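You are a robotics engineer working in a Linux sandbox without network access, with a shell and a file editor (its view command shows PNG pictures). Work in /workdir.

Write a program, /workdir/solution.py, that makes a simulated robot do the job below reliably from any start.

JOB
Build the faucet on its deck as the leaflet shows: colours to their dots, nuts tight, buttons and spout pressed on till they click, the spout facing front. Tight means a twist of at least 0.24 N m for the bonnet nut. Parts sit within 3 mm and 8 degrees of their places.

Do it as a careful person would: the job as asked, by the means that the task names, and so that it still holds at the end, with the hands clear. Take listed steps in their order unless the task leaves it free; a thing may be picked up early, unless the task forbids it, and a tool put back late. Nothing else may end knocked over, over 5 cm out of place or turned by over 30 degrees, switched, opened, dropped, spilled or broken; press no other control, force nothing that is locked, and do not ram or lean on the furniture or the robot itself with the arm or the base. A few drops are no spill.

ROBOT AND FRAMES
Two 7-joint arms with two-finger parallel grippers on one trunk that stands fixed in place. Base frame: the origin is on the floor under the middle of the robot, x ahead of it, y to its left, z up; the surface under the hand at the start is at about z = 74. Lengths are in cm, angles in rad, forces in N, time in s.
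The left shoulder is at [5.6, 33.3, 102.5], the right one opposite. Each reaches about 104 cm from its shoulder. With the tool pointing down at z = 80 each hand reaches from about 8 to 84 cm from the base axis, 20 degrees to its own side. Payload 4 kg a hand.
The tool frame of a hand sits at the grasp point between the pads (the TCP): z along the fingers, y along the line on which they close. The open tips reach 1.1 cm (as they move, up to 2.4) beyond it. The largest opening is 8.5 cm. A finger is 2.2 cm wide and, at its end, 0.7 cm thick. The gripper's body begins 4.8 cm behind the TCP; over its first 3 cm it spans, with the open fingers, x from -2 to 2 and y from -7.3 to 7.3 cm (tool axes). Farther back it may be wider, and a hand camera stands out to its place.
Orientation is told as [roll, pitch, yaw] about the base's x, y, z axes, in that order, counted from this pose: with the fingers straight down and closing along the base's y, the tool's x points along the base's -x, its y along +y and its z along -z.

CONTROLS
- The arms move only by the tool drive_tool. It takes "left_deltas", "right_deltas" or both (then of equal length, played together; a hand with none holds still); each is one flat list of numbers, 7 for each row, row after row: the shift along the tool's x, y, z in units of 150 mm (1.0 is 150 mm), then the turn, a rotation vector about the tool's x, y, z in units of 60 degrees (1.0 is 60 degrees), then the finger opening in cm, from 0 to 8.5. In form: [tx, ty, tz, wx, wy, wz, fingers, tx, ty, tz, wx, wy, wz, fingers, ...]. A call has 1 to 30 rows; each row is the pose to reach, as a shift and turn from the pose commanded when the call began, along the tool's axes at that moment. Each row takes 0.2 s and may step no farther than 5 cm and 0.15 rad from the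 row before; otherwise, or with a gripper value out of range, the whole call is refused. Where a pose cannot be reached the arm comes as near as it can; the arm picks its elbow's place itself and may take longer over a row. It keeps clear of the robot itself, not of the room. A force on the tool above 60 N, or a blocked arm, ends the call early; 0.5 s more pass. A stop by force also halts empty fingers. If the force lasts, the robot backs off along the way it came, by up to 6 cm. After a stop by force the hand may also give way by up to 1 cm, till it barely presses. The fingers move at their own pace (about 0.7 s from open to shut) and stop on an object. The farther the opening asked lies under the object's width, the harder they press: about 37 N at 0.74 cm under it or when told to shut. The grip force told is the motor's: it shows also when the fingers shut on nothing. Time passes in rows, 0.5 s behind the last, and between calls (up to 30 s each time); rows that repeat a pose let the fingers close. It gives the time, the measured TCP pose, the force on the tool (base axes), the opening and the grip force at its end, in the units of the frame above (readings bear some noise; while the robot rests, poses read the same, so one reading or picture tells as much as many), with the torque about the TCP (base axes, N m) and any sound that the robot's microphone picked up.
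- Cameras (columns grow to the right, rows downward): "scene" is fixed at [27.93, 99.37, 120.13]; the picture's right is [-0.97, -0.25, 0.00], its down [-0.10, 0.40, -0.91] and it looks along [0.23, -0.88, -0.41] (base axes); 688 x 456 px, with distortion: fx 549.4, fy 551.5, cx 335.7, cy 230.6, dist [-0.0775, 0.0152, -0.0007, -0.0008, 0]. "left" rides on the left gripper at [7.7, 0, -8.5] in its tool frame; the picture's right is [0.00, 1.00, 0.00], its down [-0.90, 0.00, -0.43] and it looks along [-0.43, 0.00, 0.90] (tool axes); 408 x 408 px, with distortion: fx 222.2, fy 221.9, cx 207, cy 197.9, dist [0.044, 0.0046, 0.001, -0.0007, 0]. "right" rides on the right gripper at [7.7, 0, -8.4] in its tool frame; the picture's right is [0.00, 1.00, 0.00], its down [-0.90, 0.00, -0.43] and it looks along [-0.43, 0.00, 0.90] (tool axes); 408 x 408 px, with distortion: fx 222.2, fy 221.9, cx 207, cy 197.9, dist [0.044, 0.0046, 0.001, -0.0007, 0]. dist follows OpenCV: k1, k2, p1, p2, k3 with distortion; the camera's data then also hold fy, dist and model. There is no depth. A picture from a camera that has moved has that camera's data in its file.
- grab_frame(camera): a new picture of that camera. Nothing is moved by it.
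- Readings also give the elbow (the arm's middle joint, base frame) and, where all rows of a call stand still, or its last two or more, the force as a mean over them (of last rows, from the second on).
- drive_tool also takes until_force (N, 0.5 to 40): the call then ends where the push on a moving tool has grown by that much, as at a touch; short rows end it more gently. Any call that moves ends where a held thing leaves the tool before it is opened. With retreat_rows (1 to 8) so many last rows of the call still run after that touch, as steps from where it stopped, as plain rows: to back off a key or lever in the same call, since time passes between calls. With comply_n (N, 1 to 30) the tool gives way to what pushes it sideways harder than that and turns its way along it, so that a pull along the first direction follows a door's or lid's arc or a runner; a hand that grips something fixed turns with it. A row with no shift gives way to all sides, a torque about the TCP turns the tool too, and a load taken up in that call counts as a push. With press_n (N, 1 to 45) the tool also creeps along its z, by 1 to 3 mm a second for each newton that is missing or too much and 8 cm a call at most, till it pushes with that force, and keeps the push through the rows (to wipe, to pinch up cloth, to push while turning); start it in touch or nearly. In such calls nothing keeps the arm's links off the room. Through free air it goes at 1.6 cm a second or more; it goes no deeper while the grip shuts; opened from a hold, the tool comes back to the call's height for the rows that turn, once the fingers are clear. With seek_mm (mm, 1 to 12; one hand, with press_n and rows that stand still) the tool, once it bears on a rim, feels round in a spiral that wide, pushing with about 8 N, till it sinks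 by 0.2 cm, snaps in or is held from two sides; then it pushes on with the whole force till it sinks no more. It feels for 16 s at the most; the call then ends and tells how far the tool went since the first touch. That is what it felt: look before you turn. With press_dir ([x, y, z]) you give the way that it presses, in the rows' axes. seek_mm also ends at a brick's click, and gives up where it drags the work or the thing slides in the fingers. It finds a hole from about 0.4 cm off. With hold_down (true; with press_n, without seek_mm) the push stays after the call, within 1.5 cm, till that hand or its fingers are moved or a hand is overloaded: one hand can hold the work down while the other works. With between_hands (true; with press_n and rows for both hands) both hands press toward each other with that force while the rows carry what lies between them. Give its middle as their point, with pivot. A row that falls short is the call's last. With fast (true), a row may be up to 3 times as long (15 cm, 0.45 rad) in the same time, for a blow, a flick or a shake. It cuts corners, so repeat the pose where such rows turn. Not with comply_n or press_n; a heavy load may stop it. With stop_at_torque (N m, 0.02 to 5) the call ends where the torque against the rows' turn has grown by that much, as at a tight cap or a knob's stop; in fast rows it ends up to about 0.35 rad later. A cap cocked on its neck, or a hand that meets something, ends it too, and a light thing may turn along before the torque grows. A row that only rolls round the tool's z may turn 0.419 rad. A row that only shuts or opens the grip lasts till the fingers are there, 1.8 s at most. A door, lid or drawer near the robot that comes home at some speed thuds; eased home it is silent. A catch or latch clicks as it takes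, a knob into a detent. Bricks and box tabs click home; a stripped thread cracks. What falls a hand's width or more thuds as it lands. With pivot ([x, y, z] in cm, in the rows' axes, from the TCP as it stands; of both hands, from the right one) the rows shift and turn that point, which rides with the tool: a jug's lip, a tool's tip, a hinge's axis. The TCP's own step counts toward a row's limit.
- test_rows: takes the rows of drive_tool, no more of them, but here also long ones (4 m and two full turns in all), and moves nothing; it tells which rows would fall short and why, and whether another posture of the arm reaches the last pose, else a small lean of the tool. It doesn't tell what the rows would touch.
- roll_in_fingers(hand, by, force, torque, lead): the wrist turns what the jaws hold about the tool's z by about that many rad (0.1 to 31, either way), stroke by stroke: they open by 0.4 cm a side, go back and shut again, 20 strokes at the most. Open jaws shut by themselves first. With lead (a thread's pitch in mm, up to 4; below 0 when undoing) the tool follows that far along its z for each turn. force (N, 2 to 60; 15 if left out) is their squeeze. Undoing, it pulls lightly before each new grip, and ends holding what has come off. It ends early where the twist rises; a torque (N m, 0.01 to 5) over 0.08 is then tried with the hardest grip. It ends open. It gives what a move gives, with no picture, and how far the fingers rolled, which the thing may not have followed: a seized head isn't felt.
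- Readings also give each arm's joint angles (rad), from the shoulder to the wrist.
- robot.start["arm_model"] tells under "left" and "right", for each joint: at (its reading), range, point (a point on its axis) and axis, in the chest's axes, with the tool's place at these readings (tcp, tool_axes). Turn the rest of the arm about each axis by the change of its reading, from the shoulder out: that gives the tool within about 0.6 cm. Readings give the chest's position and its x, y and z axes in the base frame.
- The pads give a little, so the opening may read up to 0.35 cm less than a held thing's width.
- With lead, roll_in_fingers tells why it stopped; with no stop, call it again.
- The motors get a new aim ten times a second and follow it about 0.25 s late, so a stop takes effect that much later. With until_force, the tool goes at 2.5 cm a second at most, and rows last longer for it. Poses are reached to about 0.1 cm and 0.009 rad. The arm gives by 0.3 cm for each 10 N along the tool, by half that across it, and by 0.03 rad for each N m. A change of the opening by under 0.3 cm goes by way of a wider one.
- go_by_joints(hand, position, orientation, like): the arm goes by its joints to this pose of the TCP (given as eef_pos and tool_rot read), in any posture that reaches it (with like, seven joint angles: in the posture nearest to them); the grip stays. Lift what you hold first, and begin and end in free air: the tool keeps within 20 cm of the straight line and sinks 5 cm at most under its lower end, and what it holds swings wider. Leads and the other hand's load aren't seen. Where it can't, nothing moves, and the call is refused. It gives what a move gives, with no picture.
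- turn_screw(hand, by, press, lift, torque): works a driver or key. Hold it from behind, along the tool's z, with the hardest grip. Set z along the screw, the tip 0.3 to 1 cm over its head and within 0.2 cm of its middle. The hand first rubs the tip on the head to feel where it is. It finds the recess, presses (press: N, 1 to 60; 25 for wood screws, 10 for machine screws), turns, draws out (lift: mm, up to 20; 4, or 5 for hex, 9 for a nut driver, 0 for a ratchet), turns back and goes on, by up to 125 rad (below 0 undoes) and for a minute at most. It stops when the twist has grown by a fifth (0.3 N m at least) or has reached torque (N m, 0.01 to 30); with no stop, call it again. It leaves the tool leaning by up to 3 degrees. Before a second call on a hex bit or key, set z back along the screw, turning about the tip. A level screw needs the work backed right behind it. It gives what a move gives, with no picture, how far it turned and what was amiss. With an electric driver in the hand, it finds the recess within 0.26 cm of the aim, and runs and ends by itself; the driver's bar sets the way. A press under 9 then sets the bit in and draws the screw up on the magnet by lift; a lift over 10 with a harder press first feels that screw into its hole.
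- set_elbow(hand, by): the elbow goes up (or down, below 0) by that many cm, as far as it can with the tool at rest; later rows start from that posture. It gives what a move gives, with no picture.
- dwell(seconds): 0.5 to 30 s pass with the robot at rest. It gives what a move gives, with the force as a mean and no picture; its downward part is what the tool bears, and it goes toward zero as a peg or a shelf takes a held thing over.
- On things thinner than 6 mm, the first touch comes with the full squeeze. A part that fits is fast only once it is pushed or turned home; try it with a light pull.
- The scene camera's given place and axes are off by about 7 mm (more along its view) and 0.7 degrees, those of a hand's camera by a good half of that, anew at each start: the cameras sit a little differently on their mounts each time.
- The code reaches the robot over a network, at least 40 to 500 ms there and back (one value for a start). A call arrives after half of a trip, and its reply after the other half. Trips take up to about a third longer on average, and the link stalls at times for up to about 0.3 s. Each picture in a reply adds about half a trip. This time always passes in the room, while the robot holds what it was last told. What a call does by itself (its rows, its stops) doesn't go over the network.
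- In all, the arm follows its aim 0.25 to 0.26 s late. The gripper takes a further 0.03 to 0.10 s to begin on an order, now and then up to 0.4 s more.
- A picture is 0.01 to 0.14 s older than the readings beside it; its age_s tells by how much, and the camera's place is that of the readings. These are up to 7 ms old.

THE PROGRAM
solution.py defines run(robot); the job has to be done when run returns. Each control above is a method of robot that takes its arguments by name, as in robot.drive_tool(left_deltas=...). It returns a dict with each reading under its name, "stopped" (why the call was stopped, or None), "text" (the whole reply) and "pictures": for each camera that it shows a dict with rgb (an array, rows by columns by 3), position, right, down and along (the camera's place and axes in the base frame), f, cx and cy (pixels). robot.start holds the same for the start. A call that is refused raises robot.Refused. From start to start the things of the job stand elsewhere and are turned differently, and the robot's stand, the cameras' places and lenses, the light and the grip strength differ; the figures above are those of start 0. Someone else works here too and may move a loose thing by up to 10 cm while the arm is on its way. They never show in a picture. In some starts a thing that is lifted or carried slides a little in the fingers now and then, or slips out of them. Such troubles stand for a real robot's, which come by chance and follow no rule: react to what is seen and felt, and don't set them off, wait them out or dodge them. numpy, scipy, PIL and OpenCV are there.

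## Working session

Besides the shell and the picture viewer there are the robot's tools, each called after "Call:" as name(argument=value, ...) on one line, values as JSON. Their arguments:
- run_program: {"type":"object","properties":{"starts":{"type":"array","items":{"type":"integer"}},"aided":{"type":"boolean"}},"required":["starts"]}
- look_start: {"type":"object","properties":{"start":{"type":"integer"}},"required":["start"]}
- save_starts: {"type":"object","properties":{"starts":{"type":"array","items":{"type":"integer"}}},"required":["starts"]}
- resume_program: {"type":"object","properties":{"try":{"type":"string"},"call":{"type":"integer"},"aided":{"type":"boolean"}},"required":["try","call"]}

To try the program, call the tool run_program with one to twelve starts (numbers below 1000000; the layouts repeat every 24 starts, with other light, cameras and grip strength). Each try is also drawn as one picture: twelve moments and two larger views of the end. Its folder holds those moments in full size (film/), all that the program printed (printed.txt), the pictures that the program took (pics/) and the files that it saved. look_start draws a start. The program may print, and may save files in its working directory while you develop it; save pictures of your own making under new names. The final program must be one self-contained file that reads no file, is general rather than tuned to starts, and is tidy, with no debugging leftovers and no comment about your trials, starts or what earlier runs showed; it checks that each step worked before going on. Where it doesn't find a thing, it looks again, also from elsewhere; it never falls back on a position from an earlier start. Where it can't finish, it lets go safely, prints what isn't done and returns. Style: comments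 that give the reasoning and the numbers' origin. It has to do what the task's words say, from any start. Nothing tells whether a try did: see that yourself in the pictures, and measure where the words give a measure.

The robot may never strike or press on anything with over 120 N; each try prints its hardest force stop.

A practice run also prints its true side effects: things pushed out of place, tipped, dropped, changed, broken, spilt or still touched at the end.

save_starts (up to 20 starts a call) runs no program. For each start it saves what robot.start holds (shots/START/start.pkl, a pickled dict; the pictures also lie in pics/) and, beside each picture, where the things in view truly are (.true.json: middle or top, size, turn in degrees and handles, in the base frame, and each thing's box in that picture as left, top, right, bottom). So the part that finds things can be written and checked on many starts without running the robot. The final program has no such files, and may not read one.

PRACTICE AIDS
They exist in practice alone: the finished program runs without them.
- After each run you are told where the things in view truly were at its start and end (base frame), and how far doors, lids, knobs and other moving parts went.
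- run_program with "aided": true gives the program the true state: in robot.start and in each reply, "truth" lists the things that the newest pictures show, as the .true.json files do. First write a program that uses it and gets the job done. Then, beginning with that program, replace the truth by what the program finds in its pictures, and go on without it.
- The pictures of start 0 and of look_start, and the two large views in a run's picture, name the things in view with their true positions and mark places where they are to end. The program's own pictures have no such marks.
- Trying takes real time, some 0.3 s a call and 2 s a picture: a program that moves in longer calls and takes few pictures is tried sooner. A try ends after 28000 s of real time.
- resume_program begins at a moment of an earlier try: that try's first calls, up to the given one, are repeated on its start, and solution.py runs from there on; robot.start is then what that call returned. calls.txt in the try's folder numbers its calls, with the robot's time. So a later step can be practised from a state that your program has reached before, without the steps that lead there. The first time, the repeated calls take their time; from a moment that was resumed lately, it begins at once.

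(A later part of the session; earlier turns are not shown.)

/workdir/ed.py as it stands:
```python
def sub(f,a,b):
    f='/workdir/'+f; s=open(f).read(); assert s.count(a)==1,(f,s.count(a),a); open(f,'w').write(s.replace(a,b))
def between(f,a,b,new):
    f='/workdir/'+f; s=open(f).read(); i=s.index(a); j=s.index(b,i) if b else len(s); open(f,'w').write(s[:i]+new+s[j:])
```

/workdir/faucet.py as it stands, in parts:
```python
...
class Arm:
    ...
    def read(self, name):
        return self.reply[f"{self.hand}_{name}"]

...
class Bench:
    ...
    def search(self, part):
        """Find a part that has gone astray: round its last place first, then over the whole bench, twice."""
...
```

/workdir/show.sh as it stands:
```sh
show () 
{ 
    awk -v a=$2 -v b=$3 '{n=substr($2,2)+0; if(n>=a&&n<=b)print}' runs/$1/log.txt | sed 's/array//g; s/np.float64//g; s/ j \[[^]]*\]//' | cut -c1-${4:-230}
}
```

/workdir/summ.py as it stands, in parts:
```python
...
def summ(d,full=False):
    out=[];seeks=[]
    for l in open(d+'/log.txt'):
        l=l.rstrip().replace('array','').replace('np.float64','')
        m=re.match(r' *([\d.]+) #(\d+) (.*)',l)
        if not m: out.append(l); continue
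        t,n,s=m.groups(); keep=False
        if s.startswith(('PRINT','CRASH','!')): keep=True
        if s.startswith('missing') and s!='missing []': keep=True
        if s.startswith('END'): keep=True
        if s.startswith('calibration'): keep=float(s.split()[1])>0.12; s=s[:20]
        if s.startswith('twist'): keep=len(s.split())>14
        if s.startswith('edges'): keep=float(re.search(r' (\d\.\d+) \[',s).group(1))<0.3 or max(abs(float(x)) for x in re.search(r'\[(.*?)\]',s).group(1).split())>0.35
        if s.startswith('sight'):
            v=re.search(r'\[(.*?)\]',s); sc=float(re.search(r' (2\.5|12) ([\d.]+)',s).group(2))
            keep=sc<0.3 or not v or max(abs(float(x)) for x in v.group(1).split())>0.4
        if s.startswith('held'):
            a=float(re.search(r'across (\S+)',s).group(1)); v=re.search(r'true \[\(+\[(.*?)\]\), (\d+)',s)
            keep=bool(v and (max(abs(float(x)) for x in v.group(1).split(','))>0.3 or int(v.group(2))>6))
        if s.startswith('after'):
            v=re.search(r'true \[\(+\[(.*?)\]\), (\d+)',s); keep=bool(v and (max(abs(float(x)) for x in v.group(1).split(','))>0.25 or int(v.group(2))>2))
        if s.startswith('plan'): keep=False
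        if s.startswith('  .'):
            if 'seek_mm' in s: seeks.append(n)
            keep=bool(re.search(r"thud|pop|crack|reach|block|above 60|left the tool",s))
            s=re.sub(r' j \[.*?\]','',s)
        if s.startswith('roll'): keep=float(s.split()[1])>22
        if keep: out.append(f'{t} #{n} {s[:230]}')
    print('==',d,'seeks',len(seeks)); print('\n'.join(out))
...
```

```bash
cd /workdir && python3 - <<'EOF'
from ed import *
s=open('summ.py').read()
s=s.replace("""        if s.startswith('sight'):""","""        if s.startswith('twist'): keep=len(s.split())>14
        if s.startswith('edges'): keep=float(re.search(r' (\\d\\.\\d+) \\[',s).group(1))<0.3 or max(abs(float(x)) for x in re.search(r'\\[(.*?)\\]',s).group(1).split())>0.35
        if s.startswith('sight'):""")
s=s.replace("keep=abs(a)>0.3 or bool","keep=bool").replace("int(v.group(2))>3))","int(v.group(2))>6))").replace("keep=s.endswith('None')","keep=False").replace("keep='torque' in s and not 16<float(s.split()[1])<22","keep=float(s.split()[1])>22").replace("'PRINT','CRASH','press','!'","'PRINT','CRASH','!'")
open('summ.py','w').write(s)
EOF
python3 summ.py 020 | cut -c1-190 | awk '/^==/{n=0} {n++; if(n<34)print}'
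```

```text
== runs/020_start13 seeks 3
610.1 #265 PRINT cross handle at the left valve: the cross handle did not go on
701.9 #291 !found cross handle [45.09  2.79 75.  ] lean 0 true [(([0.01, 0.01, 0.  ]), 0)]
727.6 #303   . drive l 12  [53.16, 7.6, 90.31] [0.005, 0.0, 2.352] F [-0.6, 0.0, -1.2] T [-0.04, 0.0, -0.01] w 1.75 0.0 stopped in row 9 (left hand): the held thing left the tool
727.6 #303 PRINT cross handle at the left valve: the part left the fingers
798.5 #322 !found cross handle [47.48 -0.95 75.  ] lean 0 true [(([0.02, 0.05, 0.  ]), 0)]
1182.4 #454 !giveup Traceback (most recent call last):
  File "/workdir/faucet.py", line 1908, in build
    self.tighten(self.mounted[-1], left[0])
    ~~~~~~~~~~~~^^^^^^^^^^^^^^^^^^^^^^^^^^^
  File "/workdir/faucet.py", line 1881, in tighten
    raise GiveUp(f"the {step} did not come tight")
faucet.GiveUp: the bonnet nut at the right valve did not come tight

1182.4 #454 PRINT Stopped: the bonnet nut at the right valve did not come tight.  Not done: bonnet nut at the right valve, valve cover at the right valve, cross handle at the right valve, bl
1210.2 #461 END cpu 205.7089259
== runs/020_start15 seeks 3
941.8 #422 sight spout 2.5 0 None
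1041.5 #488 PRINT The faucet is built.
1067.8 #495 END cpu 31.954247315
== runs/020_start16 seeks 0
925.3 #407 sight spout 2.5 0 None
938.2 #416   . drive r 26  [67.47, -52.93, 89.34] [0.004, 0.006, -3.133] F [0.8, 0.4, 1.1] T [-0.02, -0.04, -0.01] w 0.32 0.1 stopped in row 1 (right hand): the held thing left the tool
938.2 #416 PRINT spout at the middle post: the part left the fingers
955.8 #426 sight spout 2.5 0 None
955.8 #426 edges spout 0.14 [0.31 0.57 0.  ]
955.8 #426 sight spout 12 0 None
955.8 #426 PRINT spout at the middle post: the spout is not where it was
974.1 #436 sight spout 2.5 0 None
974.1 #436 edges spout 0.27 [0.38 0.3  0.  ]
975.7 #438 edges spout 0.24 [0.66 0.18 0.  ]
977.5 #440 sight spout 2.5 0 None
977.5 #440 edges spout 0.29 [0.42 0.33 0.  ]
979.1 #442 edges spout 0.25 [0.66 0.23 0.  ]
980.9 #444 sight spout 2.5 0 None
980.9 #444 edges spout 0.28 [0.59 0.49 0.  ]
980.9 #444 sight spout 12 0 None
980.9 #444 PRINT spout at the middle post: the spout is not where it was
1005.6 #458 sight spout 2.5 0 None
1005.6 #458 edges spout 0.15 [ 0.37 -0.32  0.  ]
1005.6 #458 sight spout 12 0 None
1005.6 #458 PRINT spout at the middle post: the spout is not where it was
1016.5 #464 sight spout 2.5 0 None
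1016.5 #464 edges spout 0.11 [0.53 0.04 0.  ]
1016.5 #464 sight spout 12 0 None
1016.5 #464 PRINT spout at the middle post: the spout is not where it was
1042.2 #478 sight spout 2.5 0 None
1042.2 #478 edges spout 0.12 [ 0.35 -0.65  0.  ]
1042.2 #478 sight spout 12 0 None
1042.2 #478 PRINT spout at the middle post: the spout is not where it was
1053.1 #484 sight spout 2.5 0 None
1053.1 #484 edges spout 0.11 [0.4  0.02 0.  ]
1053.1 #484 sight spout 12 0 None
== runs/020_start17 seeks 0
934.8 #409 sight spout 2.5 0 None
934.8 #409 edges spout 0.33 [-0.62  0.29  0.  ]
936.8 #411 edges spout 0.32 [-0.64  0.34  0.  ]
938.6 #413 sight spout 2.5 0 None
938.6 #413 edges spout 0.33 [-0.64  0.32  0.  ]
938.6 #413 sight spout 12 0 None
938.6 #413 PRINT spout at the middle post: the spout is not where it was
949.9 #419 sight spout 2.5 0 None
1033.4 #474 PRINT The faucet is built.
1059.9 #481 END cpu 32.306803167
== runs/020_start18 seeks 4
861.7 #305 held above valve cover across -0.13 q 0.28 true [(([-0.28,  0.02,  0.5 ]), 1, 97.0)]
965.0 #344 PRINT valve cover at the right valve: the valve cover did not go on
1183.9 #412 !found valve cover [50.09  9.64 76.35] lean 0 true [(([ 1.01,  2.46, -0.05]), 0)]
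1199.6 #416 sight valve cover 2.5 0.33 [1.04 2.52 0.  ]
1429.4 #530 sight spout 2.5 0 None
1429.4 #530 edges spout 0.37 [-0.53 -0.12  0.  ]
1564.1 #602 PRINT sprayer collar at the sprayer hole: the sprayer collar did not go on
1755.5 #670 !found sprayer collar [ 50.65 -12.15  75.5 ] lean 0 true [(([0.05, 0.05, 0.  ]), 0)]
1832.2 #711 PRINT The faucet is built.
1862.3 #718 END cpu 311.16933493
== runs/020_start21 seeks 0
183.1 #77   . drive r 13  [45.77, -60.82, 100.43] [0.002, 0.351, 3.136] F [-0.3, 0.1, 0.6] T [0.01, -0.01, -0.02] w 0.0 19.9  {'right hand out of reach, approached as far as the arm can': 'r
185.2 #79   . drive r 14  [45.86, -60.84, 100.47] [0.0, 0.352, 3.136] F [0.2, -0.7, 0.2] T [-0.03, 0.03, 0.0] w 0.0 19.5  {'right hand out of reach, approached as far as the arm can': 'row 3
620.8 #235 twist [ 0.    0.1   0.17  0.05  0.06 -0.02  0.19  0.38  0.39  0.29  0.28  0.26  0.21  0.15  0.14  0.11 -0.01]
640.0 #245   . drive l 14  [58.91, 15.76, 92.17] [-0.011, 0.007, 2.838] F [0.5, -0.6, -0.9] T [0.01, 0.05, 0.03] w 3.04 0.0 stopped in row 11 (left hand): the held thing left the tool
640.0 #245 PRINT valve cover at the left valve: the part left the fingers
713.7 #265 !found valve cover [52.96  8.79 76.35] lean 179 true [(([ 0.04,  0.01, -0.05]), 180)]
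727.1 #267 sight valve cover 2.5 0 None
741.4 #276 held gripped valve cover across -0.01 q 0.67 true [(([ 0.03,  0.07, -0.04]), 180, 96.0)]
954.5 #345 !found valve cover [82.63  8.99 80.97] lean 101 true [(([-6.03, 12.81, -4.67]), 0)]
954.5 #345 PRINT valve cover at the left valve: there is no way to grip the valve cover
1134.9 #406 !found valve cover [58.8   4.79 79.34] lean 79 true [(([-10.5 ,   7.31,  -2.84]), 95)]
1152.7 #408 sight valve cover 2.5 0 None
1152.7 #408 edges valve cover 0.1 [0.44 0.57 0.  ]
1152.7 #408 sight valve cover 12 0 None
1152.7 #408 PRINT valve cover at the left valve: the valve cover is not where it was
1353.5 #472 !found valve cover [82.45  9.13 81.83] lean 107 true [(([-5.85, 12.67, -5.53]), 0)]
1353.5 #472 PRINT valve cover at the left valve: there is no way to grip the valve cover
1533.3 #533 !found valve cover [59.48  6.99 79.13] lean 97 true [(([-11.18,   5.11,  -2.63]), 95)]
1562.7 #537 sight valve cover 2.5 0 None
1562.7 #537 edges valve cover 0.11 [-0.26 -0.04  0.  ]
1562.7 #537 sight valve cover 12 0 None
1562.7 #537 PRINT valve cover at the left valve: the valve cover is not where it was
1772.2 #602 !found valve cover [82.66  9.12 81.17] lean 100 true [(([-6.06, 12.68, -4.87]), 0)]
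1772.2 #602 PRINT valve cover at the left valve: there is no way to grip the valve cover
1956.7 #664 !found valve cover [59.5   7.06 79.13] lean 97 true [(([-11.2 ,   5.04,  -2.63]), 95)]
1973.1 #666 sight valve cover 2.5 0 None
1973.1 #666 edges valve cover 0.13 [-0.68 -0.41  0.  ]
1973.1 #666 sight valve cover 12 0 None
1973.1 #666 PRINT valve cover at the left valve: the valve cover is not where it was
2170.2 #729 !found valve cover [82.6   8.75 82.54] lean 97 true [(([-6.  , 13.05, -6.24]), 0)]
2170.2 #729 PRINT valve cover at the left valve: there is no way to grip the valve cover
2351.1 #790 !found valve cover [59.48  7.05 79.13] lean 97 true [(([-11.18,   5.05,  -2.63]), 95)]
== runs/020_start25 seeks 0
916.3 #389 edges swivel bush 0.05 [ 0.57 -0.29  0.  ]
919.0 #391 sight swivel bush 2.5 0 None
919.0 #391 edges swivel bush 0.04 [-0.65 -0.63  0.  ]
919.0 #391 sight swivel bush 12 0.68 [-3.14  4.19  0.  ]
981.5 #428 sight spout 2.5 0 None
1069.4 #488 PRINT The faucet is built.
1097.2 #495 END cpu 32.471814083
== runs/020_start33 seeks 1
489.3 #195 twist [ 0.    0.17  0.1   0.05 -0.03  0.19  0.34  0.39  0.32  0.26  0.2   0.23  0.08  0.08 -0.03 -0.02  0.06]
841.0 #331 twist [ 0.    0.24  0.22  0.23  0.16  0.1   0.05 -0.05  0.18  0.37  0.33  0.23  0.33  0.22  0.22  0.13  0.1 ]
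1071.1 #451 sight spout 2.5 0 None
1181.2 #518 PRINT The faucet is built.
1209.5 #525 END cpu 32.291762313
```

```bash
cd /workdir && . ./show.sh; show 020_start13 205 268 170 | grep -v " \. drive" | awk 'NR<12 || NR>24'; echo; show 020_start13 345 455 200 | grep -v " \. drive" | cut -c1-200 | tail -32
```

```text
 501.4 #205 held above valve cover across -0.05 q 0.42 true [(([-0.05,  0.04, -0.01]), 0, 167.0)]
 508.5 #206 insert valve cover -0.01 [0.11 0.01] 
 513.0 #210 after valve cover dz 0.70 q 0.36 [0.11 0.03] q 0.40 true [(([ 0.04,  0.12, -0.05]), 0, 167.0)]
 513.0 #211 plan cross handle [ 71.93 -24.61  74.  ] right 1.06 Pose(pos=([ 71.93, -24.61,  76.63]), bearing=(-0.3898792550433611), tilt=0.0) Pose(pos=([57.06,  9.88, 85.
 525.0 #214 sight cross handle 2.5 0.44 [-0.05 -0.02  0.  ]
 527.6 #216 edges cross handle 0.4 [0.06 0.01 0.  ]
 534.4 #220 grip cross handle 3.29 36.3 [ 0.02 -0.02  0.06] -0.39 0.0
 534.4 #221 held gripped cross handle across 0.02 q 0.40 true [(([ 0.01, -0.04,  0.  ]), 0, 113.0)]
 541.5 #224 held above cross handle across 0.02 q 0.36 true [(([ 0.08,  0.04, -0.04]), 4, -179.0)]
 544.6 #225 insert cross handle 1.22 [-0.01 -0.01] 
 546.1 #226 insert cross handle 1.1 [-0.    0.01] 
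 590.4 #251 insert cross handle 1.01 [ 0.01 -0.  ] 
 593.3 #253 insert cross handle 1.04 [ 0.01 -0.01] 
 595.9 #255 insert cross handle 1.07 [-0.   -0.01] 
 598.8 #257 insert cross handle 1.1 [0.01 0.01] 
 601.6 #259 insert cross handle 1.16 [0.02 0.01] 
 604.4 #261 insert cross handle 1.21 [ 0.01 -0.  ] 
 607.2 #263 insert cross handle 1.27 [-0. -0.] 
 610.1 #265 insert cross handle 1.17 [-0.   -0.01] 
 610.1 #265 PRINT cross handle at the left valve: the cross handle did not go on

 888.8 #362 plan blue cartridge [69.66 44.2  74.  ] left 1.01 Pose(pos=([69.66, 44.2 , 81.03]), bearing=(0.16852510501839224), tilt=0.0) Pose(pos=([ 57.31, -10.52,  85.28]), bearing=(-0.70285967294693
 894.6 #364 sight blue cartridge 2.5 0.51 [ 0.04 -0.    0.  ]
 896.6 #366 edges blue cartridge 0.56 [ 0.03 -0.03  0.  ]
 902.7 #369 grip blue cartridge 0.85 36.3 [ 0.05 -0.02  0.02] 0.17 0.0
 902.7 #370 held gripped blue cartridge across 0.03 q 0.51 true [(([ 0.01, -0.03, -0.05]), 0, 175.0)]
 913.8 #375 held above blue cartridge across -0.03 q 0.49 true [(([-0.02, -0.03, -0.02]), 0, 126.0)]
 917.2 #376 insert blue cartridge 0.04 [ 0.05 -0.02] 
 921.9 #380 after blue cartridge dz 0.02 q 0.53 [0.07 0.05] q 0.54 true [(([0.09, 0.02, 0.  ]), 0, 126.0)]
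 921.9 #381 plan bonnet nut [60.75 25.13 74.  ] left 1.08 Pose(pos=([60.75, 25.13, 76.6 ]), bearing=(-0.14707507025164945), tilt=0.0) Pose(pos=([ 57.31, -10.52,  82.75]), bearing=(-0.7028596729469352)
 927.9 #383 sight bonnet nut 2.5 0.73 [-0.02 -0.01  0.  ]
 930.2 #385 edges bonnet nut 0.61 [ 0.01 -0.05  0.  ]
 935.6 #388 grip bonnet nut 3.57 35.8 [-0.05  0.03 -0.03] -0.15 0.0
 935.6 #389 held gripped bonnet nut across -0.01 q 0.55 true [(([-0.03,  0.04,  0.  ]), 0, 83.0)]
 948.1 #396 held above bonnet nut across -0.02 q 0.53 true [(([0.06, 0.01, 0.02]), 0, 51.0)]
 953.6 #397 insert bonnet nut -0.11 [0.   0.03] 
 958.1 #401 after bonnet nut dz -0.07 q 0.59 [ 0.01 -0.01] q 0.58 true [(([-0.01,  0.02, -0.15]), 0, 51.0)]
1043.7 #409   . roll_ r 0 {'by': 25, 'lead': 2.0, 'torque': 0.192} [57.42, -10.54, 82.48] [0.012, 0.0, 0.236] F [0.4, 0.1, -0.1] T [0.01, -0.04, -0.01] w 5.39 0.0  {'fingers rolled': 15.882, 'strokes'
1043.7 #409 roll 15.882 False [ 0.11 -0.02 -0.27] 
1070.6 #410   . roll_ r 0 {'by': 25, 'lead': 2.0, 'torque': 0.192} [57.29, -10.56, 82.4] [0.004, -0.009, 1.297] F [0.2, 0.0, -0.4] T [-0.04, -0.02, -0.02] w 5.39 0.0 the twist at the wrist rose to the
1070.6 #410 roll 18.378 True [-0.02 -0.04 -0.35] 
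1083.3 #416 twist [0.   0.47]
1104.6 #421   . roll_ r 0 {'by': 25, 'lead': 2.0, 'torque': 0.192} [57.31, -10.53, 82.78] [-0.002, -0.004, -2.752] F [-1.3, -0.5, -0.4] T [0.0, 0.02, -0.01] w 5.21 0.0 the twist at the wrist rose to t
1104.6 #421 roll 18.395 True [ 0.   -0.01  0.03] 
1113.8 #427 twist [0.   0.63]
1139.2 #435   . roll_ r 0 {'by': 25, 'lead': 2.0, 'torque': 0.192} [57.3, -10.51, 82.78] [0.0, 0.0, -2.801] F [-0.5, -0.7, 0.0] T [0.04, 0.03, -0.02] w 5.34 0.0 the twist at the wrist rose to the torq
1139.2 #435 roll 18.43 True [-0.01  0.01  0.03] 
1145.8 #439 twist [0.   0.65]
1168.6 #445   . roll_ r 0 {'by': 25, 'lead': 2.0, 'torque': 0.192} [57.27, -10.54, 82.78] [0.0, -0.002, -2.829] F [0.2, -0.3, -0.1] T [-0.02, -0.03, -0.03] w 5.31 0.1 the twist at the wrist rose to th
1168.6 #445 roll 18.465 True [-0.04 -0.02  0.03] 
1180.5 #453 twist [0.   0.67]
1182.4 #454 !giveup Traceback (most recent call last):
1182.4 #454 PRINT Stopped: the bonnet nut at the right valve did not come tight.  Not done: bonnet nut at the right valve, valve cover at the right valve, cross handle at the right valve, blue index b
```

```bash
cd /workdir && . ./show.sh; show 020_start18 295 346 170 | grep -v " \. drive" | awk 'NR<12'; show 020_start18 346 412 330 | grep likeliest; show 020_start18 548 602 170 | grep -v " \. drive" | awk 'NR<26'; show 020_start18 602 690 330 | grep "likeliest\|insert\|held"
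```

```text
 842.1 #296 edges valve cover 0.32 [-0.06  0.05  0.  ]
 849.1 #299 grip valve cover 4.58 40.8 [ 0.04 -0.02  0.03] 0.24 0.12
 849.1 #300 held gripped valve cover across -0.07 q 0.29 true [(([-0.12,  0.  ,  0.04]), 0, 156.0)]
 861.7 #305 held above valve cover across -0.13 q 0.28 true [(([-0.28,  0.02,  0.5 ]), 1, 97.0)]
 867.1 #306 insert valve cover 3.55 [ 0.07 -0.02] 
 870.8 #307 insert valve cover 0.52 [ 0.09 -0.06] 
 872.6 #308 insert valve cover 0.51 [ 0.08 -0.06] 
 891.8 #310 insert valve cover 0.5 [ 0.16 -0.07] 
 910.9 #312 insert valve cover 0.51 [ 0.32 -0.14] 
 914.2 #314 insert valve cover 0.49 [ 0.21 -0.02] 
 917.6 #316 insert valve cover 0.48 [ 0.12 -0.03] 
 992.8 #358 likeliest valve cover 12 [((0.36), ([50.71,  6.14, 76.35]), (0.0)), ((0.3), ([50.72,  6.09, 76.35]), (0.0)), ((0.3), ([50.72,  6.09, 76.35]), (0.0)), ((0.21), ([62.64, -0.96, 78.98]), (0.54))]
1112.7 #399 likeliest valve cover 160 [((0.39), ([50.68,  6.09, 76.35]), (0.0)), ((0.34), ([50.63,  6.08, 76.35]), (0.0)), ((0.3), ([ 83.77, -14.58,  79.52]), (1.74)), ((0.3), ([ 83.71, -14.64,  80.11]), (1.73))]
1183.9 #412 likeliest valve cover 2 [((0.02), ([50.09,  9.64, 76.35]), (0.0))]
1477.5 #551 after spout dz 0.10 q 0.34 [ 0.2  -0.04] q 0.36 true []
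1477.5 #552 plan sprayer collar [48.98 -3.49 74.  ] right 1.97 Pose(pos=([48.86, -4.11, 78.42]), bearing=(1.3873672503200052), tilt=0.36) Pose(pos=([ 61.62, -19.94,  80.0
1483.1 #554 sight sprayer collar 2.5 0.44 [-0.02  0.    0.  ]
1486.0 #556 edges sprayer collar 0.52 [ 0.06 -0.06  0.  ]
1493.8 #560 grip sprayer collar 4.17 40.8 [-0.03  0.03  0.01] 1.39 0.36
1493.8 #561 held gripped sprayer collar across -0.03 q 0.43 true [(([-0.03, -0.02, -0.01]), 0, 86.0)]
1507.8 #568 held above sprayer collar across -0.02 q 0.52 true [(([ 0.  , -0.02,  0.03]), 0, 51.0)]
1510.4 #569 insert sprayer collar 1.73 [ 0.05 -0.06] 
1512.1 #570 insert sprayer collar 1.69 [ 0.11 -0.05] 
1515.2 #572 insert sprayer collar 1.7 [ 0.15 -0.12] 
1518.5 #574 insert sprayer collar 1.73 [0.08 0.14] 
1521.7 #576 insert sprayer collar 1.76 [-0.03  0.11] 
1524.8 #578 insert sprayer collar 1.73 [-0.06 -0.05] 
1528.3 #580 insert sprayer collar 1.76 [-0.06 -0.11] 
1531.6 #582 insert sprayer collar 1.7 [ 0.1  -0.08] 
1534.9 #584 insert sprayer collar 1.7 [ 0.13 -0.04] 
1538.1 #586 insert sprayer collar 1.63 [0.21 0.15] 
1541.4 #588 insert sprayer collar 1.64 [0.16 0.15] 
1544.7 #590 insert sprayer collar 1.77 [-0.12  0.2 ] 
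1548.0 #592 insert sprayer collar 1.78 [-0.19  0.15] 
1551.1 #594 insert sprayer collar 1.8 [-0.24 -0.04] 
1554.3 #596 insert sprayer collar 1.78 [-0.21 -0.19] 
1557.7 #598 insert sprayer collar 1.72 [ 0.02 -0.18] 
1560.9 #600 insert sprayer collar 1.74 [ 0.11 -0.25] 
1564.1 #602 insert sprayer collar 1.71 [ 0.17 -0.16] 
1564.1 #602 insert sprayer collar 1.71 [ 0.17 -0.16] 
1591.8 #616 likeliest sprayer collar 12 [((0.4), ([ 50.6 , -12.09,  75.5 ]), (0.0)), ((0.4), ([ 50.6 , -12.09,  75.5 ]), (0.0)), ((0.4), ([ 50.59, -12.09,  75.5 ]), (0.0)), ((0.21), ([ 50.73, -11.54,  75.5 ]), (3.14))]
1694.3 #658 likeliest sprayer collar 160 [((0.36), ([ 50.68, -12.08,  75.5 ]), (0.0)), ((0.34), ([ 50.65, -12.08,  75.5 ]), (0.0)), ((0.34), ([ 50.65, -12.08,  75.5 ]), (0.0)), ((0.22), ([ 50.69, -11.79,  75.5 ]), (3.14))]
1755.5 #670 likeliest sprayer collar 2 [((0.31), ([ 50.65, -12.15,  75.5 ]), (0.0)), ((0.31), ([ 50.65, -12.15,  75.5 ]), (0.0)), ((0.31), ([ 50.65, -12.15,  75.5 ]), (0.0)), ((0.17), ([ 50.74, -11.91,  75.5 ]), (3.14))]
1779.9 #680 held gripped sprayer collar across 0.02 q 0.45 true [(([ 0.06,  0.01, -0.  ]), 0, 36.0)]
1788.5 #685 held above sprayer collar across 0.00 q 0.36 true [(([-0.02,  0.  ,  0.03]), 0, 54.0)]
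1792.3 #686 insert sprayer collar 0.0 [0.07 0.06] 
```

```bash
cd /workdir && ls && wc -l src/*.py && cat build.sh && cat wrapper.py
```

```text
__pycache__
base.py
build.sh
cal0.py
col.py
dev.py
dims.py
ed.py
faucet.py
geo.py
mont.py
pics
replay.py
runs
shots
show.sh
side.py
solution.py
sp.py
src
src_old
start0
summ.py
t1.py
t2.py
t3.py
t4.py
t5.py
t6.py
t7.py
t_cov.py
t_cov2.py
t_det.py
t_find.py
t_hand.py
t_held.py
t_ins.py
t_reg.py
t_stray.py
t_stray2.py
t_stray3.py
tab.py
v
vis.py
wrapper.py
wrapper_drop.py
wrapper_exp.py
wrapper_survey.py
   80 src/a_head.py
  221 src/b_shapes.py
  211 src/c_view.py
  273 src/d_find.py
  112 src/d_find2.py
  267 src/e_plan.py
  162 src/f_arm.py
  245 src/g_bench.py
  348 src/h_job.py
 1919 total
cd /workdir; cat src/*.py > faucet.py
import sys
sys.path.insert(0,'/workdir')
import cv2; cv2.setNumThreads(1)
import dev
def run(robot): dev.run(robot)
```

```bash
cd /workdir && cat src/h_job.py
```

```text
# --------------------------------------------------------------------------------- the job

ATTEMPTS = 10      # for one step; a part that has fallen on its head takes three
NUT_TWIST = 0.24   # N m, as the job asks
NUT_PITCH = 2.0    # mm
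NUT_TRAVEL = 6 * PI   # the thread has three turns
NUT_TIGHT = 2.2    # height of the tight nut over the deck
# Where to try a part that bears on a rim: the clearances are 0.06 cm and more, the errors up to 0.25.
PECKS = np.vstack([circle(0 * UP, 0.12, 6), circle(0 * UP, 0.22, 10)])


@dataclass(eq=False)
class Step:
    """One picture of the leaflet: which part, on which site along the deck, and its foot's height over the deck."""
    kind: Kind
    colour: str
    site: float
    seat: float

    def __str__(self):
        place = {0: "middle post", HOLE_Y: "sprayer hole"}.get(self.site, "left valve" if self.site > 0 else "right valve")
        return f"{self.colour + ' ' if self.colour else ''}{self.kind.name} at the {place}"


def leaflet_steps(sides):
    steps = [Step(GASKET, None, site, 0.0) for site in (VALVE_Y, 0, -VALVE_Y)]
    for colour in ("red", "blue"):
        site = sides[colour] * VALVE_Y
        steps += [Step(CARTRIDGE, colour, site, 0.85), Step(NUT, None, site, 2.75), Step(COVER, None, site, 0.4),
                  Step(HANDLE, None, site, 5.1), Step(BUTTON, colour, site, 7.1)]
    return steps + [Step(BUSH, None, 0, 0.8), Step(FLANGE, None, 0, 0.4), Step(SPOUT, None, 0, 2.8),
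                    Step(COLLAR, None, HOLE_Y, -1.8), Step(SPRAYER, None, HOLE_Y, -1.2)]


class Job(Bench):

    def goal(self, step):
        """The part of a step as it is to stand: handles square to the deck, the spout's outlet to the front."""
        pos = self.deck.at(0, step.site, DECK_TOP + step.seat)
        return Thing(step.kind, step.colour, pos, turn((self.deck.yaw + PI) * UP))

    def plan_step(self, thing, step):
        return plan_carry(self.arms, thing, self.room_round(thing), self.goal(step),
                          self.room(without=thing, site=step.site), step.kind.lean)

    def choose(self, step):
        """The part that is easiest to bring to a step's place; one that was not seen is looked for from there."""
        def cost(thing):
            plan = self.plan_step(thing, step)
            return plan.cost + 0.01 * apart(thing.pos, goal.pos) if plan else np.inf

        goal = self.goal(step)
        return min((t for t in self.loose if (t.kind, t.colour) == (step.kind, step.colour)), key=cost, default=goal)

    # ---- taking and leaving

    def approach(self, thing, planner):
        """Bring the open jaws just over a part, measuring it on the way: it may be moved meanwhile."""
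        for attempt in range(4):
            carry, was = planner(thing), replace(thing)
            if carry is None:
                raise Trouble(f"there is no way to grip the {thing.name}")
            arm, take = carry.arm, carry.take
            note("plan", thing.name, thing.pos, arm.hand, round(carry.cost, 2), take, carry.put)  # DEV
            self.engage(arm)
            back = take.axes[:, 2] if thing.upright else -UP
            arm.travel(take.shifted(-8 * back), self.room(), opening=min(thing.kind.width + 4, 8.5))
            self.sight(arm.look(), thing)
            if apart(was.pos, thing.pos) > 1.5:
                continue
            twist = wrap(Rotation.from_matrix(thing.axes @ was.axes.T).as_rotvec()[2], PI / 2) * (thing.kind is HANDLE or not thing.upright)
            take = Pose(thing.middle + turn(twist * UP) @ (take.pos - was.middle), take.bearing + twist, take.tilt)
            arm.opening = thing.kind.width + ROOM_TO_GRIP
            over = max(self.room().lowest(take, gripper_points(arm.opening), 1.25) + 0.8, take.pos[2] + 1.5)
            arm.move(take.at_height(max(over, arm.aim.pos[2])), take.at_height(over))
            # The fingers hide much of it here, so a doubt counts only twice.
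            if attempt > 1 or by_edges(arm.look(), thing):
                return replace(carry, take=take)
        raise Trouble(f"the {thing.name} does not stay in its place")

    def pick(self, thing, planner):
        """Grip a loose part as planner(part) would.  Returns the plan."""
        carry = self.approach(thing, planner)
        arm, take, kind = carry.arm, carry.take, thing.kind
        if arm.lower(take.pos[2], 4, 0.5) and arm.pose().pos[2] > take.pos[2] + 0.4:
            raise Trouble(f"the fingers met something on their way to the {thing.name}")
        arm.settle(take)
        arm.set_jaws(carry.width - 1.5)   # twice as far under its width as the full squeeze needs
        width = arm.read("width")
        note("grip", thing.name, width, arm.read("gripper_force"), arm.pose().pos - take.pos, round(take.bearing, 2), take.tilt)  # DEV
        if abs(width - carry.width) > (0.3 if thing.upright else 1.3) or arm.read("gripper_force") < 5 or width < 0.3:
            arm.set_jaws(kind.width + ROOM_TO_GRIP)
            self.mirages.append(thing.middle)
            raise Trouble(f"the jaws did not close on the {thing.name}")
        if width < carry.width - 0.6:
            arm.set_jaws(width - 1.5)
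        if kind is HANDLE and thing.upright:
            thing.axes = turn((arm.pose().bearing + PI / 4) * UP)   # the jaws square it to themselves
        arm.held = as_held(thing, *arm.frame())
        self.loose.remove(thing)
        dev_held(arm, "gripped")  # DEV
        if thing.pos[2] > TABLE + 1:
            arm.move(arm.aim.shifted((4 if kind is SPOUT else 1.5) * UP), step=0.7)   # gently off its peg
        return carry

    def let_go(self, arm):
        """Open without pushing, and rise clear of the part.  Returns the part."""
        thing = arm.load()
        arm.ease_off()
        arm.held = None
        arm.set_jaws(thing.kind.width + ROOM_TO_LET_GO)
        clear = thing.surface()[:, 2].max() + 1.0 + tip_reach(arm.opening)
        with suppress(Trouble):   # at full stretch the arm may fall short; the next move rises first in any case
            arm.move(arm.aim.at_height(max(clear, arm.aim.pos[2] + 6)), step=2.0)
        return thing

    def free_spots(self, thing, toward):
        """Bare places on the mat for a part, the least out of its way first."""
        spots = np.array([(x, y, TABLE) for x in np.arange(36, 76, 3.0) for y in np.arange(-54, 55, 3.0)])
        spots = spots[self.room(without=thing).tops(spots, max(5.0, np.ceil(thing.kind.reach))) < TABLE + 0.1]
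        spots = [spot for spot in spots if depth_inside(self.mat, spot) > 7]
        return sorted(spots, key=lambda spot: apart(spot, thing.pos) + apart(spot, toward))

    def spots_for(self, thing, held):
        """Where to leave a part that is held so: the spout can stand only on its peg."""
        return [self.peg] if thing.kind is SPOUT and putting_tilt(held)[2] else self.free_spots(thing, self.deck.pos)

    def set_down(self, arm, pose):
        """Leave the held part where it is in that pose, or lower.  Returns it; it is not yet counted as loose."""
        there = arm.held.carried(pose.pos, pose.axes)
        if there.kind is SPOUT and there.upright:
            self.insert(arm, replace(there, pos=self.peg), pose.bearing, slack=2.5)   # it slides down the rest
        else:
            arm.travel(pose, self.room())
            arm.lower(pose.pos[2] - 2.0, 3, 0.25)
        return self.let_go(arm)

    def put_aside(self, arm):
        """Set down a part that could not be set in; it may have slid in the jaws, and a new grip mends that."""
        arm.move(arm.aim.shifted(3 * UP), step=0.7)
        pose = best_put(arm, arm.held, self.room(), self.spots_for(arm.load(), arm.held))[1]
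        if pose is None:
            raise GiveUp(f"there is no place to leave the {arm.held.name}")
        return self.set_down(arm, pose)

    def bring_nearer(self, thing, step):
        """Set a part down where an arm can take it on to its place."""
        def planner(part):
            return plan_carry(self.arms, part, self.room_round(part), there, self.room(without=part), TILTS[-1])

        for spot in self.free_spots(thing, self.goal(step).pos) if thing.kind is not SPOUT else []:
            there = replace(thing, pos=spot)
            if planner(thing) and self.plan_step(there, step):
                carry = self.pick(thing, planner)
                thing = self.set_down(carry.arm, holding_pose(carry.arm.held, spot, carry.put.bearing))
                self.loose.append(replace(thing, pos=np.r_[thing.pos[:2], TABLE], axes=turn(thing.yaw * UP)))
                return self.loose[-1]
        raise Trouble(f"the {thing.name} cannot be reached")

    def stand_up(self, thing):
        """Stand a fallen part up, or turn it half way there."""
        carry = self.pick(thing, lambda part: plan_righting(
            self.arms, part, self.room_round(part), lambda held: self.spots_for(part, held)))
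        arm = carry.arm
        pose = best_put(arm, arm.held, self.room(), self.spots_for(arm.load(), arm.held))[1]
        thing = self.set_down(arm, pose or carry.put)
        arm.park(self.room())
        return thing

    # ---- setting in

    def line_up(self, arm, goal, bearing):
        """Bring the held part upright over what stands on its place.  Returns the pose in which it is seated."""
        if goal.kind is SPOUT:
            bearing += wrap(goal.yaw - arm.held.carried(goal.pos, holding_pose(arm.held, goal.pos, bearing).axes).yaw)
        seated = holding_pose(arm.held, goal.pos, bearing)
        above = seated.shifted((self.room().tops(goal.pos[None], 0.5)[0] + 0.7 - goal.pos[2]) * UP)
        arm.travel(above, self.room())
        if not arm.lower(above.pos[2], 4, 0.5):
            arm.settle(above)
        return seated

    def insert(self, arm, goal, bearing, slack=0.45):
        """Lower the held part to within slack of its seat; wherever it bears too early, feel for the way on."""
        seated, arm.heard = self.line_up(arm, goal, bearing), ""
        dev_held(arm, "above")  # DEV
        # The collar is held by its rim; the sideways drag of the spiral would swing it over.
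        seeks, pecks = 0 if goal.kind is COLLAR else 2, list(PECKS)
        was, force = np.inf, 4
        for _ in range(30):
            # A chamfer's sideways push ends the call too, but leaves the hand nearer the middle.
            arm.lower(min(seated.pos[2], arm.aim.pos[2]) - 2.0, force, 0.3)
            high, force = arm.load().pos[2] - goal.pos[2], 7
            note("insert", goal.name, round(high, 2), arm.load().pos[:2] - goal.pos[:2], arm.heard)  # DEV
            if high < slack or (goal.kind in SNAPS and arm.clicked()):
                return
            if high < was - 0.1:
                was = high
            elif seeks:
                arm.drive([arm.aim], press_n=20 if goal.kind is SPOUT else 8,   # the spout clicks at up to 17 N
                          seek_mm=4, press_dir=(-UP @ arm.aim.axes).tolist())
                arm.aim, seeks = arm.pose(), seeks - 1
            elif pecks:
                lifted = arm.aim.shifted(0.3 * UP)
                arm.drive([lifted] + 3 * [seated.shifted(pecks.pop(0)).at_height(lifted.pos[2])])
                force = 3
            else:
                break
        raise Trouble(f"the {goal.name} did not go on")

    def press_home(self, arm, goal):
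        """Press the held part down, harder each time, till it clicks."""
        for force in (10, 20, 30):
            if not arm.clicked():
                arm.lower(arm.aim.pos[2] - 0.03 * force - 0.6, force, 0.15)   # the arm gives 0.03 cm for each N
                arm.ease_off()
                note("press", force, arm.load().pos - goal.pos, arm.heard)  # DEV
        # One that bears 30 N at the depth of its seat has clicked before.
        if not arm.clicked() and arm.load().pos[2] > goal.pos[2] + 0.1:
            raise Trouble(f"the {goal.name} did not click")

    def mount(self, thing, step):
        goal = self.goal(step)
        # A part that slipped out over its place may have fallen right home.
        if step.kind in SNAPS + (HANDLE,) or apart(thing.pos, goal.pos) > 0.4 or thing.pos[2] > goal.pos[2] + 0.4:
            carry = self.pick(thing, lambda part: self.plan_step(part, step))
            arm = carry.arm
            self.insert(arm, goal, carry.put.bearing)
            if step.kind in SNAPS:
                self.press_home(arm, goal)
            self.let_go(arm)
            dev_after(arm, goal)  # DEV
            if fit([arm.look()], goal.kind.shape, goal.pos, goal.axes, on_table(0.4))[2] < 0.2:
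                raise Trouble(f"the {goal.name} does not show in its place", goal)
        else:
            self.loose.remove(thing)
        self.mounted.append(goal)

    def place(self, step):
        """Get the part of one step to its seat, whatever befalls it on the way."""
        thing = self.choose(step)
        for attempt in range(ATTEMPTS):
            try:
                for arm in self.arms:
                    thing = self.put_aside(arm) if arm.held else thing
                if thing not in self.loose:
                    thing = self.search(thing)
                if not thing.upright:
                    thing = self.stand_up(thing)
                elif self.plan_step(thing, step) is None:
                    thing = self.bring_nearer(thing, step)
                else:
                    return self.mount(thing, step)
            except Trouble as trouble:
                print(f"{step}: {trouble}")
                for arm in self.arms:
                    arm.balked.append(arm.goal)
                if thing in self.loose and (trouble.astray or attempt):   # a second failure calls for a closer look
                    self.loose.remove(thing)
                thing = trouble.astray or thing
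        raise GiveUp(f"{ATTEMPTS} attempts at the {step} failed")

    # ---- the nuts

    def twist(self, arm, pose):
        """Turn the nut on with the hardest grip, a little at a time.  Returns the twist that it bore."""
        arm.move(pose)
        arm.settle(pose)
        idle, twists = arm.read("torque")[2], [0.0]
        arm.set_jaws(0)
        # The twist peaks each time the pads slip over one of its twelve corners, 0.52 rad apart.
        while len(twists) <= 16 and max(twists) < 1.9 * NUT_TWIST:
            arm.drive([replace(arm.aim, bearing=arm.aim.bearing - by) for by in (0.025, 0.05)])
            twists.append(arm.read("torque")[2] - idle)
        arm.set_jaws(NUT.width + ROOM_TO_LET_GO)
        note("twist", np.array(twists))  # DEV
        return sorted(twists)[-2]   # the readings chatter, so one alone does not count

    def tighten(self, nut, step):
        """Run the nut down its thread, then prove the twist by the wrist's own reading."""
        rolled = 0.0
        for _ in range(4):
            try:
                room = self.room(site=step.site)
                _, pose, arm = min(((*best_grip(arm, nut, 0.0, room, ROOM_TO_GRIP), arm) for arm in self.arms),
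                                   key=lambda option: option[0])
                if pose is None:
                    break
                self.engage(arm)
                arm.travel(pose, self.room(), opening=NUT.width + ROOM_TO_GRIP)
                arm.lower(pose.pos[2], 4, 0.5)
                arm.settle(pose)
                # One call rolls some 16 rad.  A stop long before the thread's end is only a rough spot.
                for _ in range(4):
                    stopped, angle = arm.roll(by=25, lead=NUT_PITCH, torque=0.8 * NUT_TWIST)
                    rolled += angle
                    note("roll", rolled, stopped, arm.aim.pos - pose.pos, arm.heard)  # DEV
                    if rolled > NUT_TRAVEL + (-1.3 if stopped else 2):
                        break
                # The nut has sunk by its three turns; the stroke is set evenly about the free bearing.
                twist = self.twist(arm, replace(pose.shifted(-0.35 * UP), bearing=pose.bearing + 0.4))
                arm.move(arm.aim.shifted(8 * UP), step=2.0)
                if twist >= NUT_TWIST:
                    nut.pos[2] = DECK_TOP + NUT_TIGHT
                    return
            except Trouble as trouble:
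                print(f"{step}: {trouble}")
        raise GiveUp(f"the {step} did not come tight")

    # ---- all of it

    def withdraw(self):
        """Leave what is still held on the mat, and take the hands away."""
        for arm in self.arms:
            with suppress(Trouble, GiveUp):
                if arm.held:
                    self.loose.append(self.put_aside(arm))
            with suppress(Trouble):
                if arm.held:   # no place was found for it: it is left on whatever lies under it
                    arm.lower(TABLE, 3, 0.5)
                    self.let_go(arm)
                arm.park(self.room())

    def build(self):
        left = ["everything"]
        try:
            self.explore()
            left = leaflet_steps(self.deck.sides)
            while left:
                self.mirages.clear()
                for arm in self.arms:
                    arm.balked.clear()
                self.place(left[0])
                if left[0].kind is NUT:
                    self.tighten(self.mounted[-1], left[0])
                left.pop(0)
            print("The faucet is built.")
        except Exception as reason:   # whatever it is, the hands have to let go and come away
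            note("CRASH" if not isinstance(reason, GiveUp) else "!giveup", __import__("traceback").format_exc())  # DEV
            print(f"Stopped: {reason}.  Not done: {', '.join(map(str, left))}.")
        self.withdraw()
        dev_final(self)  # DEV


def run(robot):
    Job(robot).build()
```

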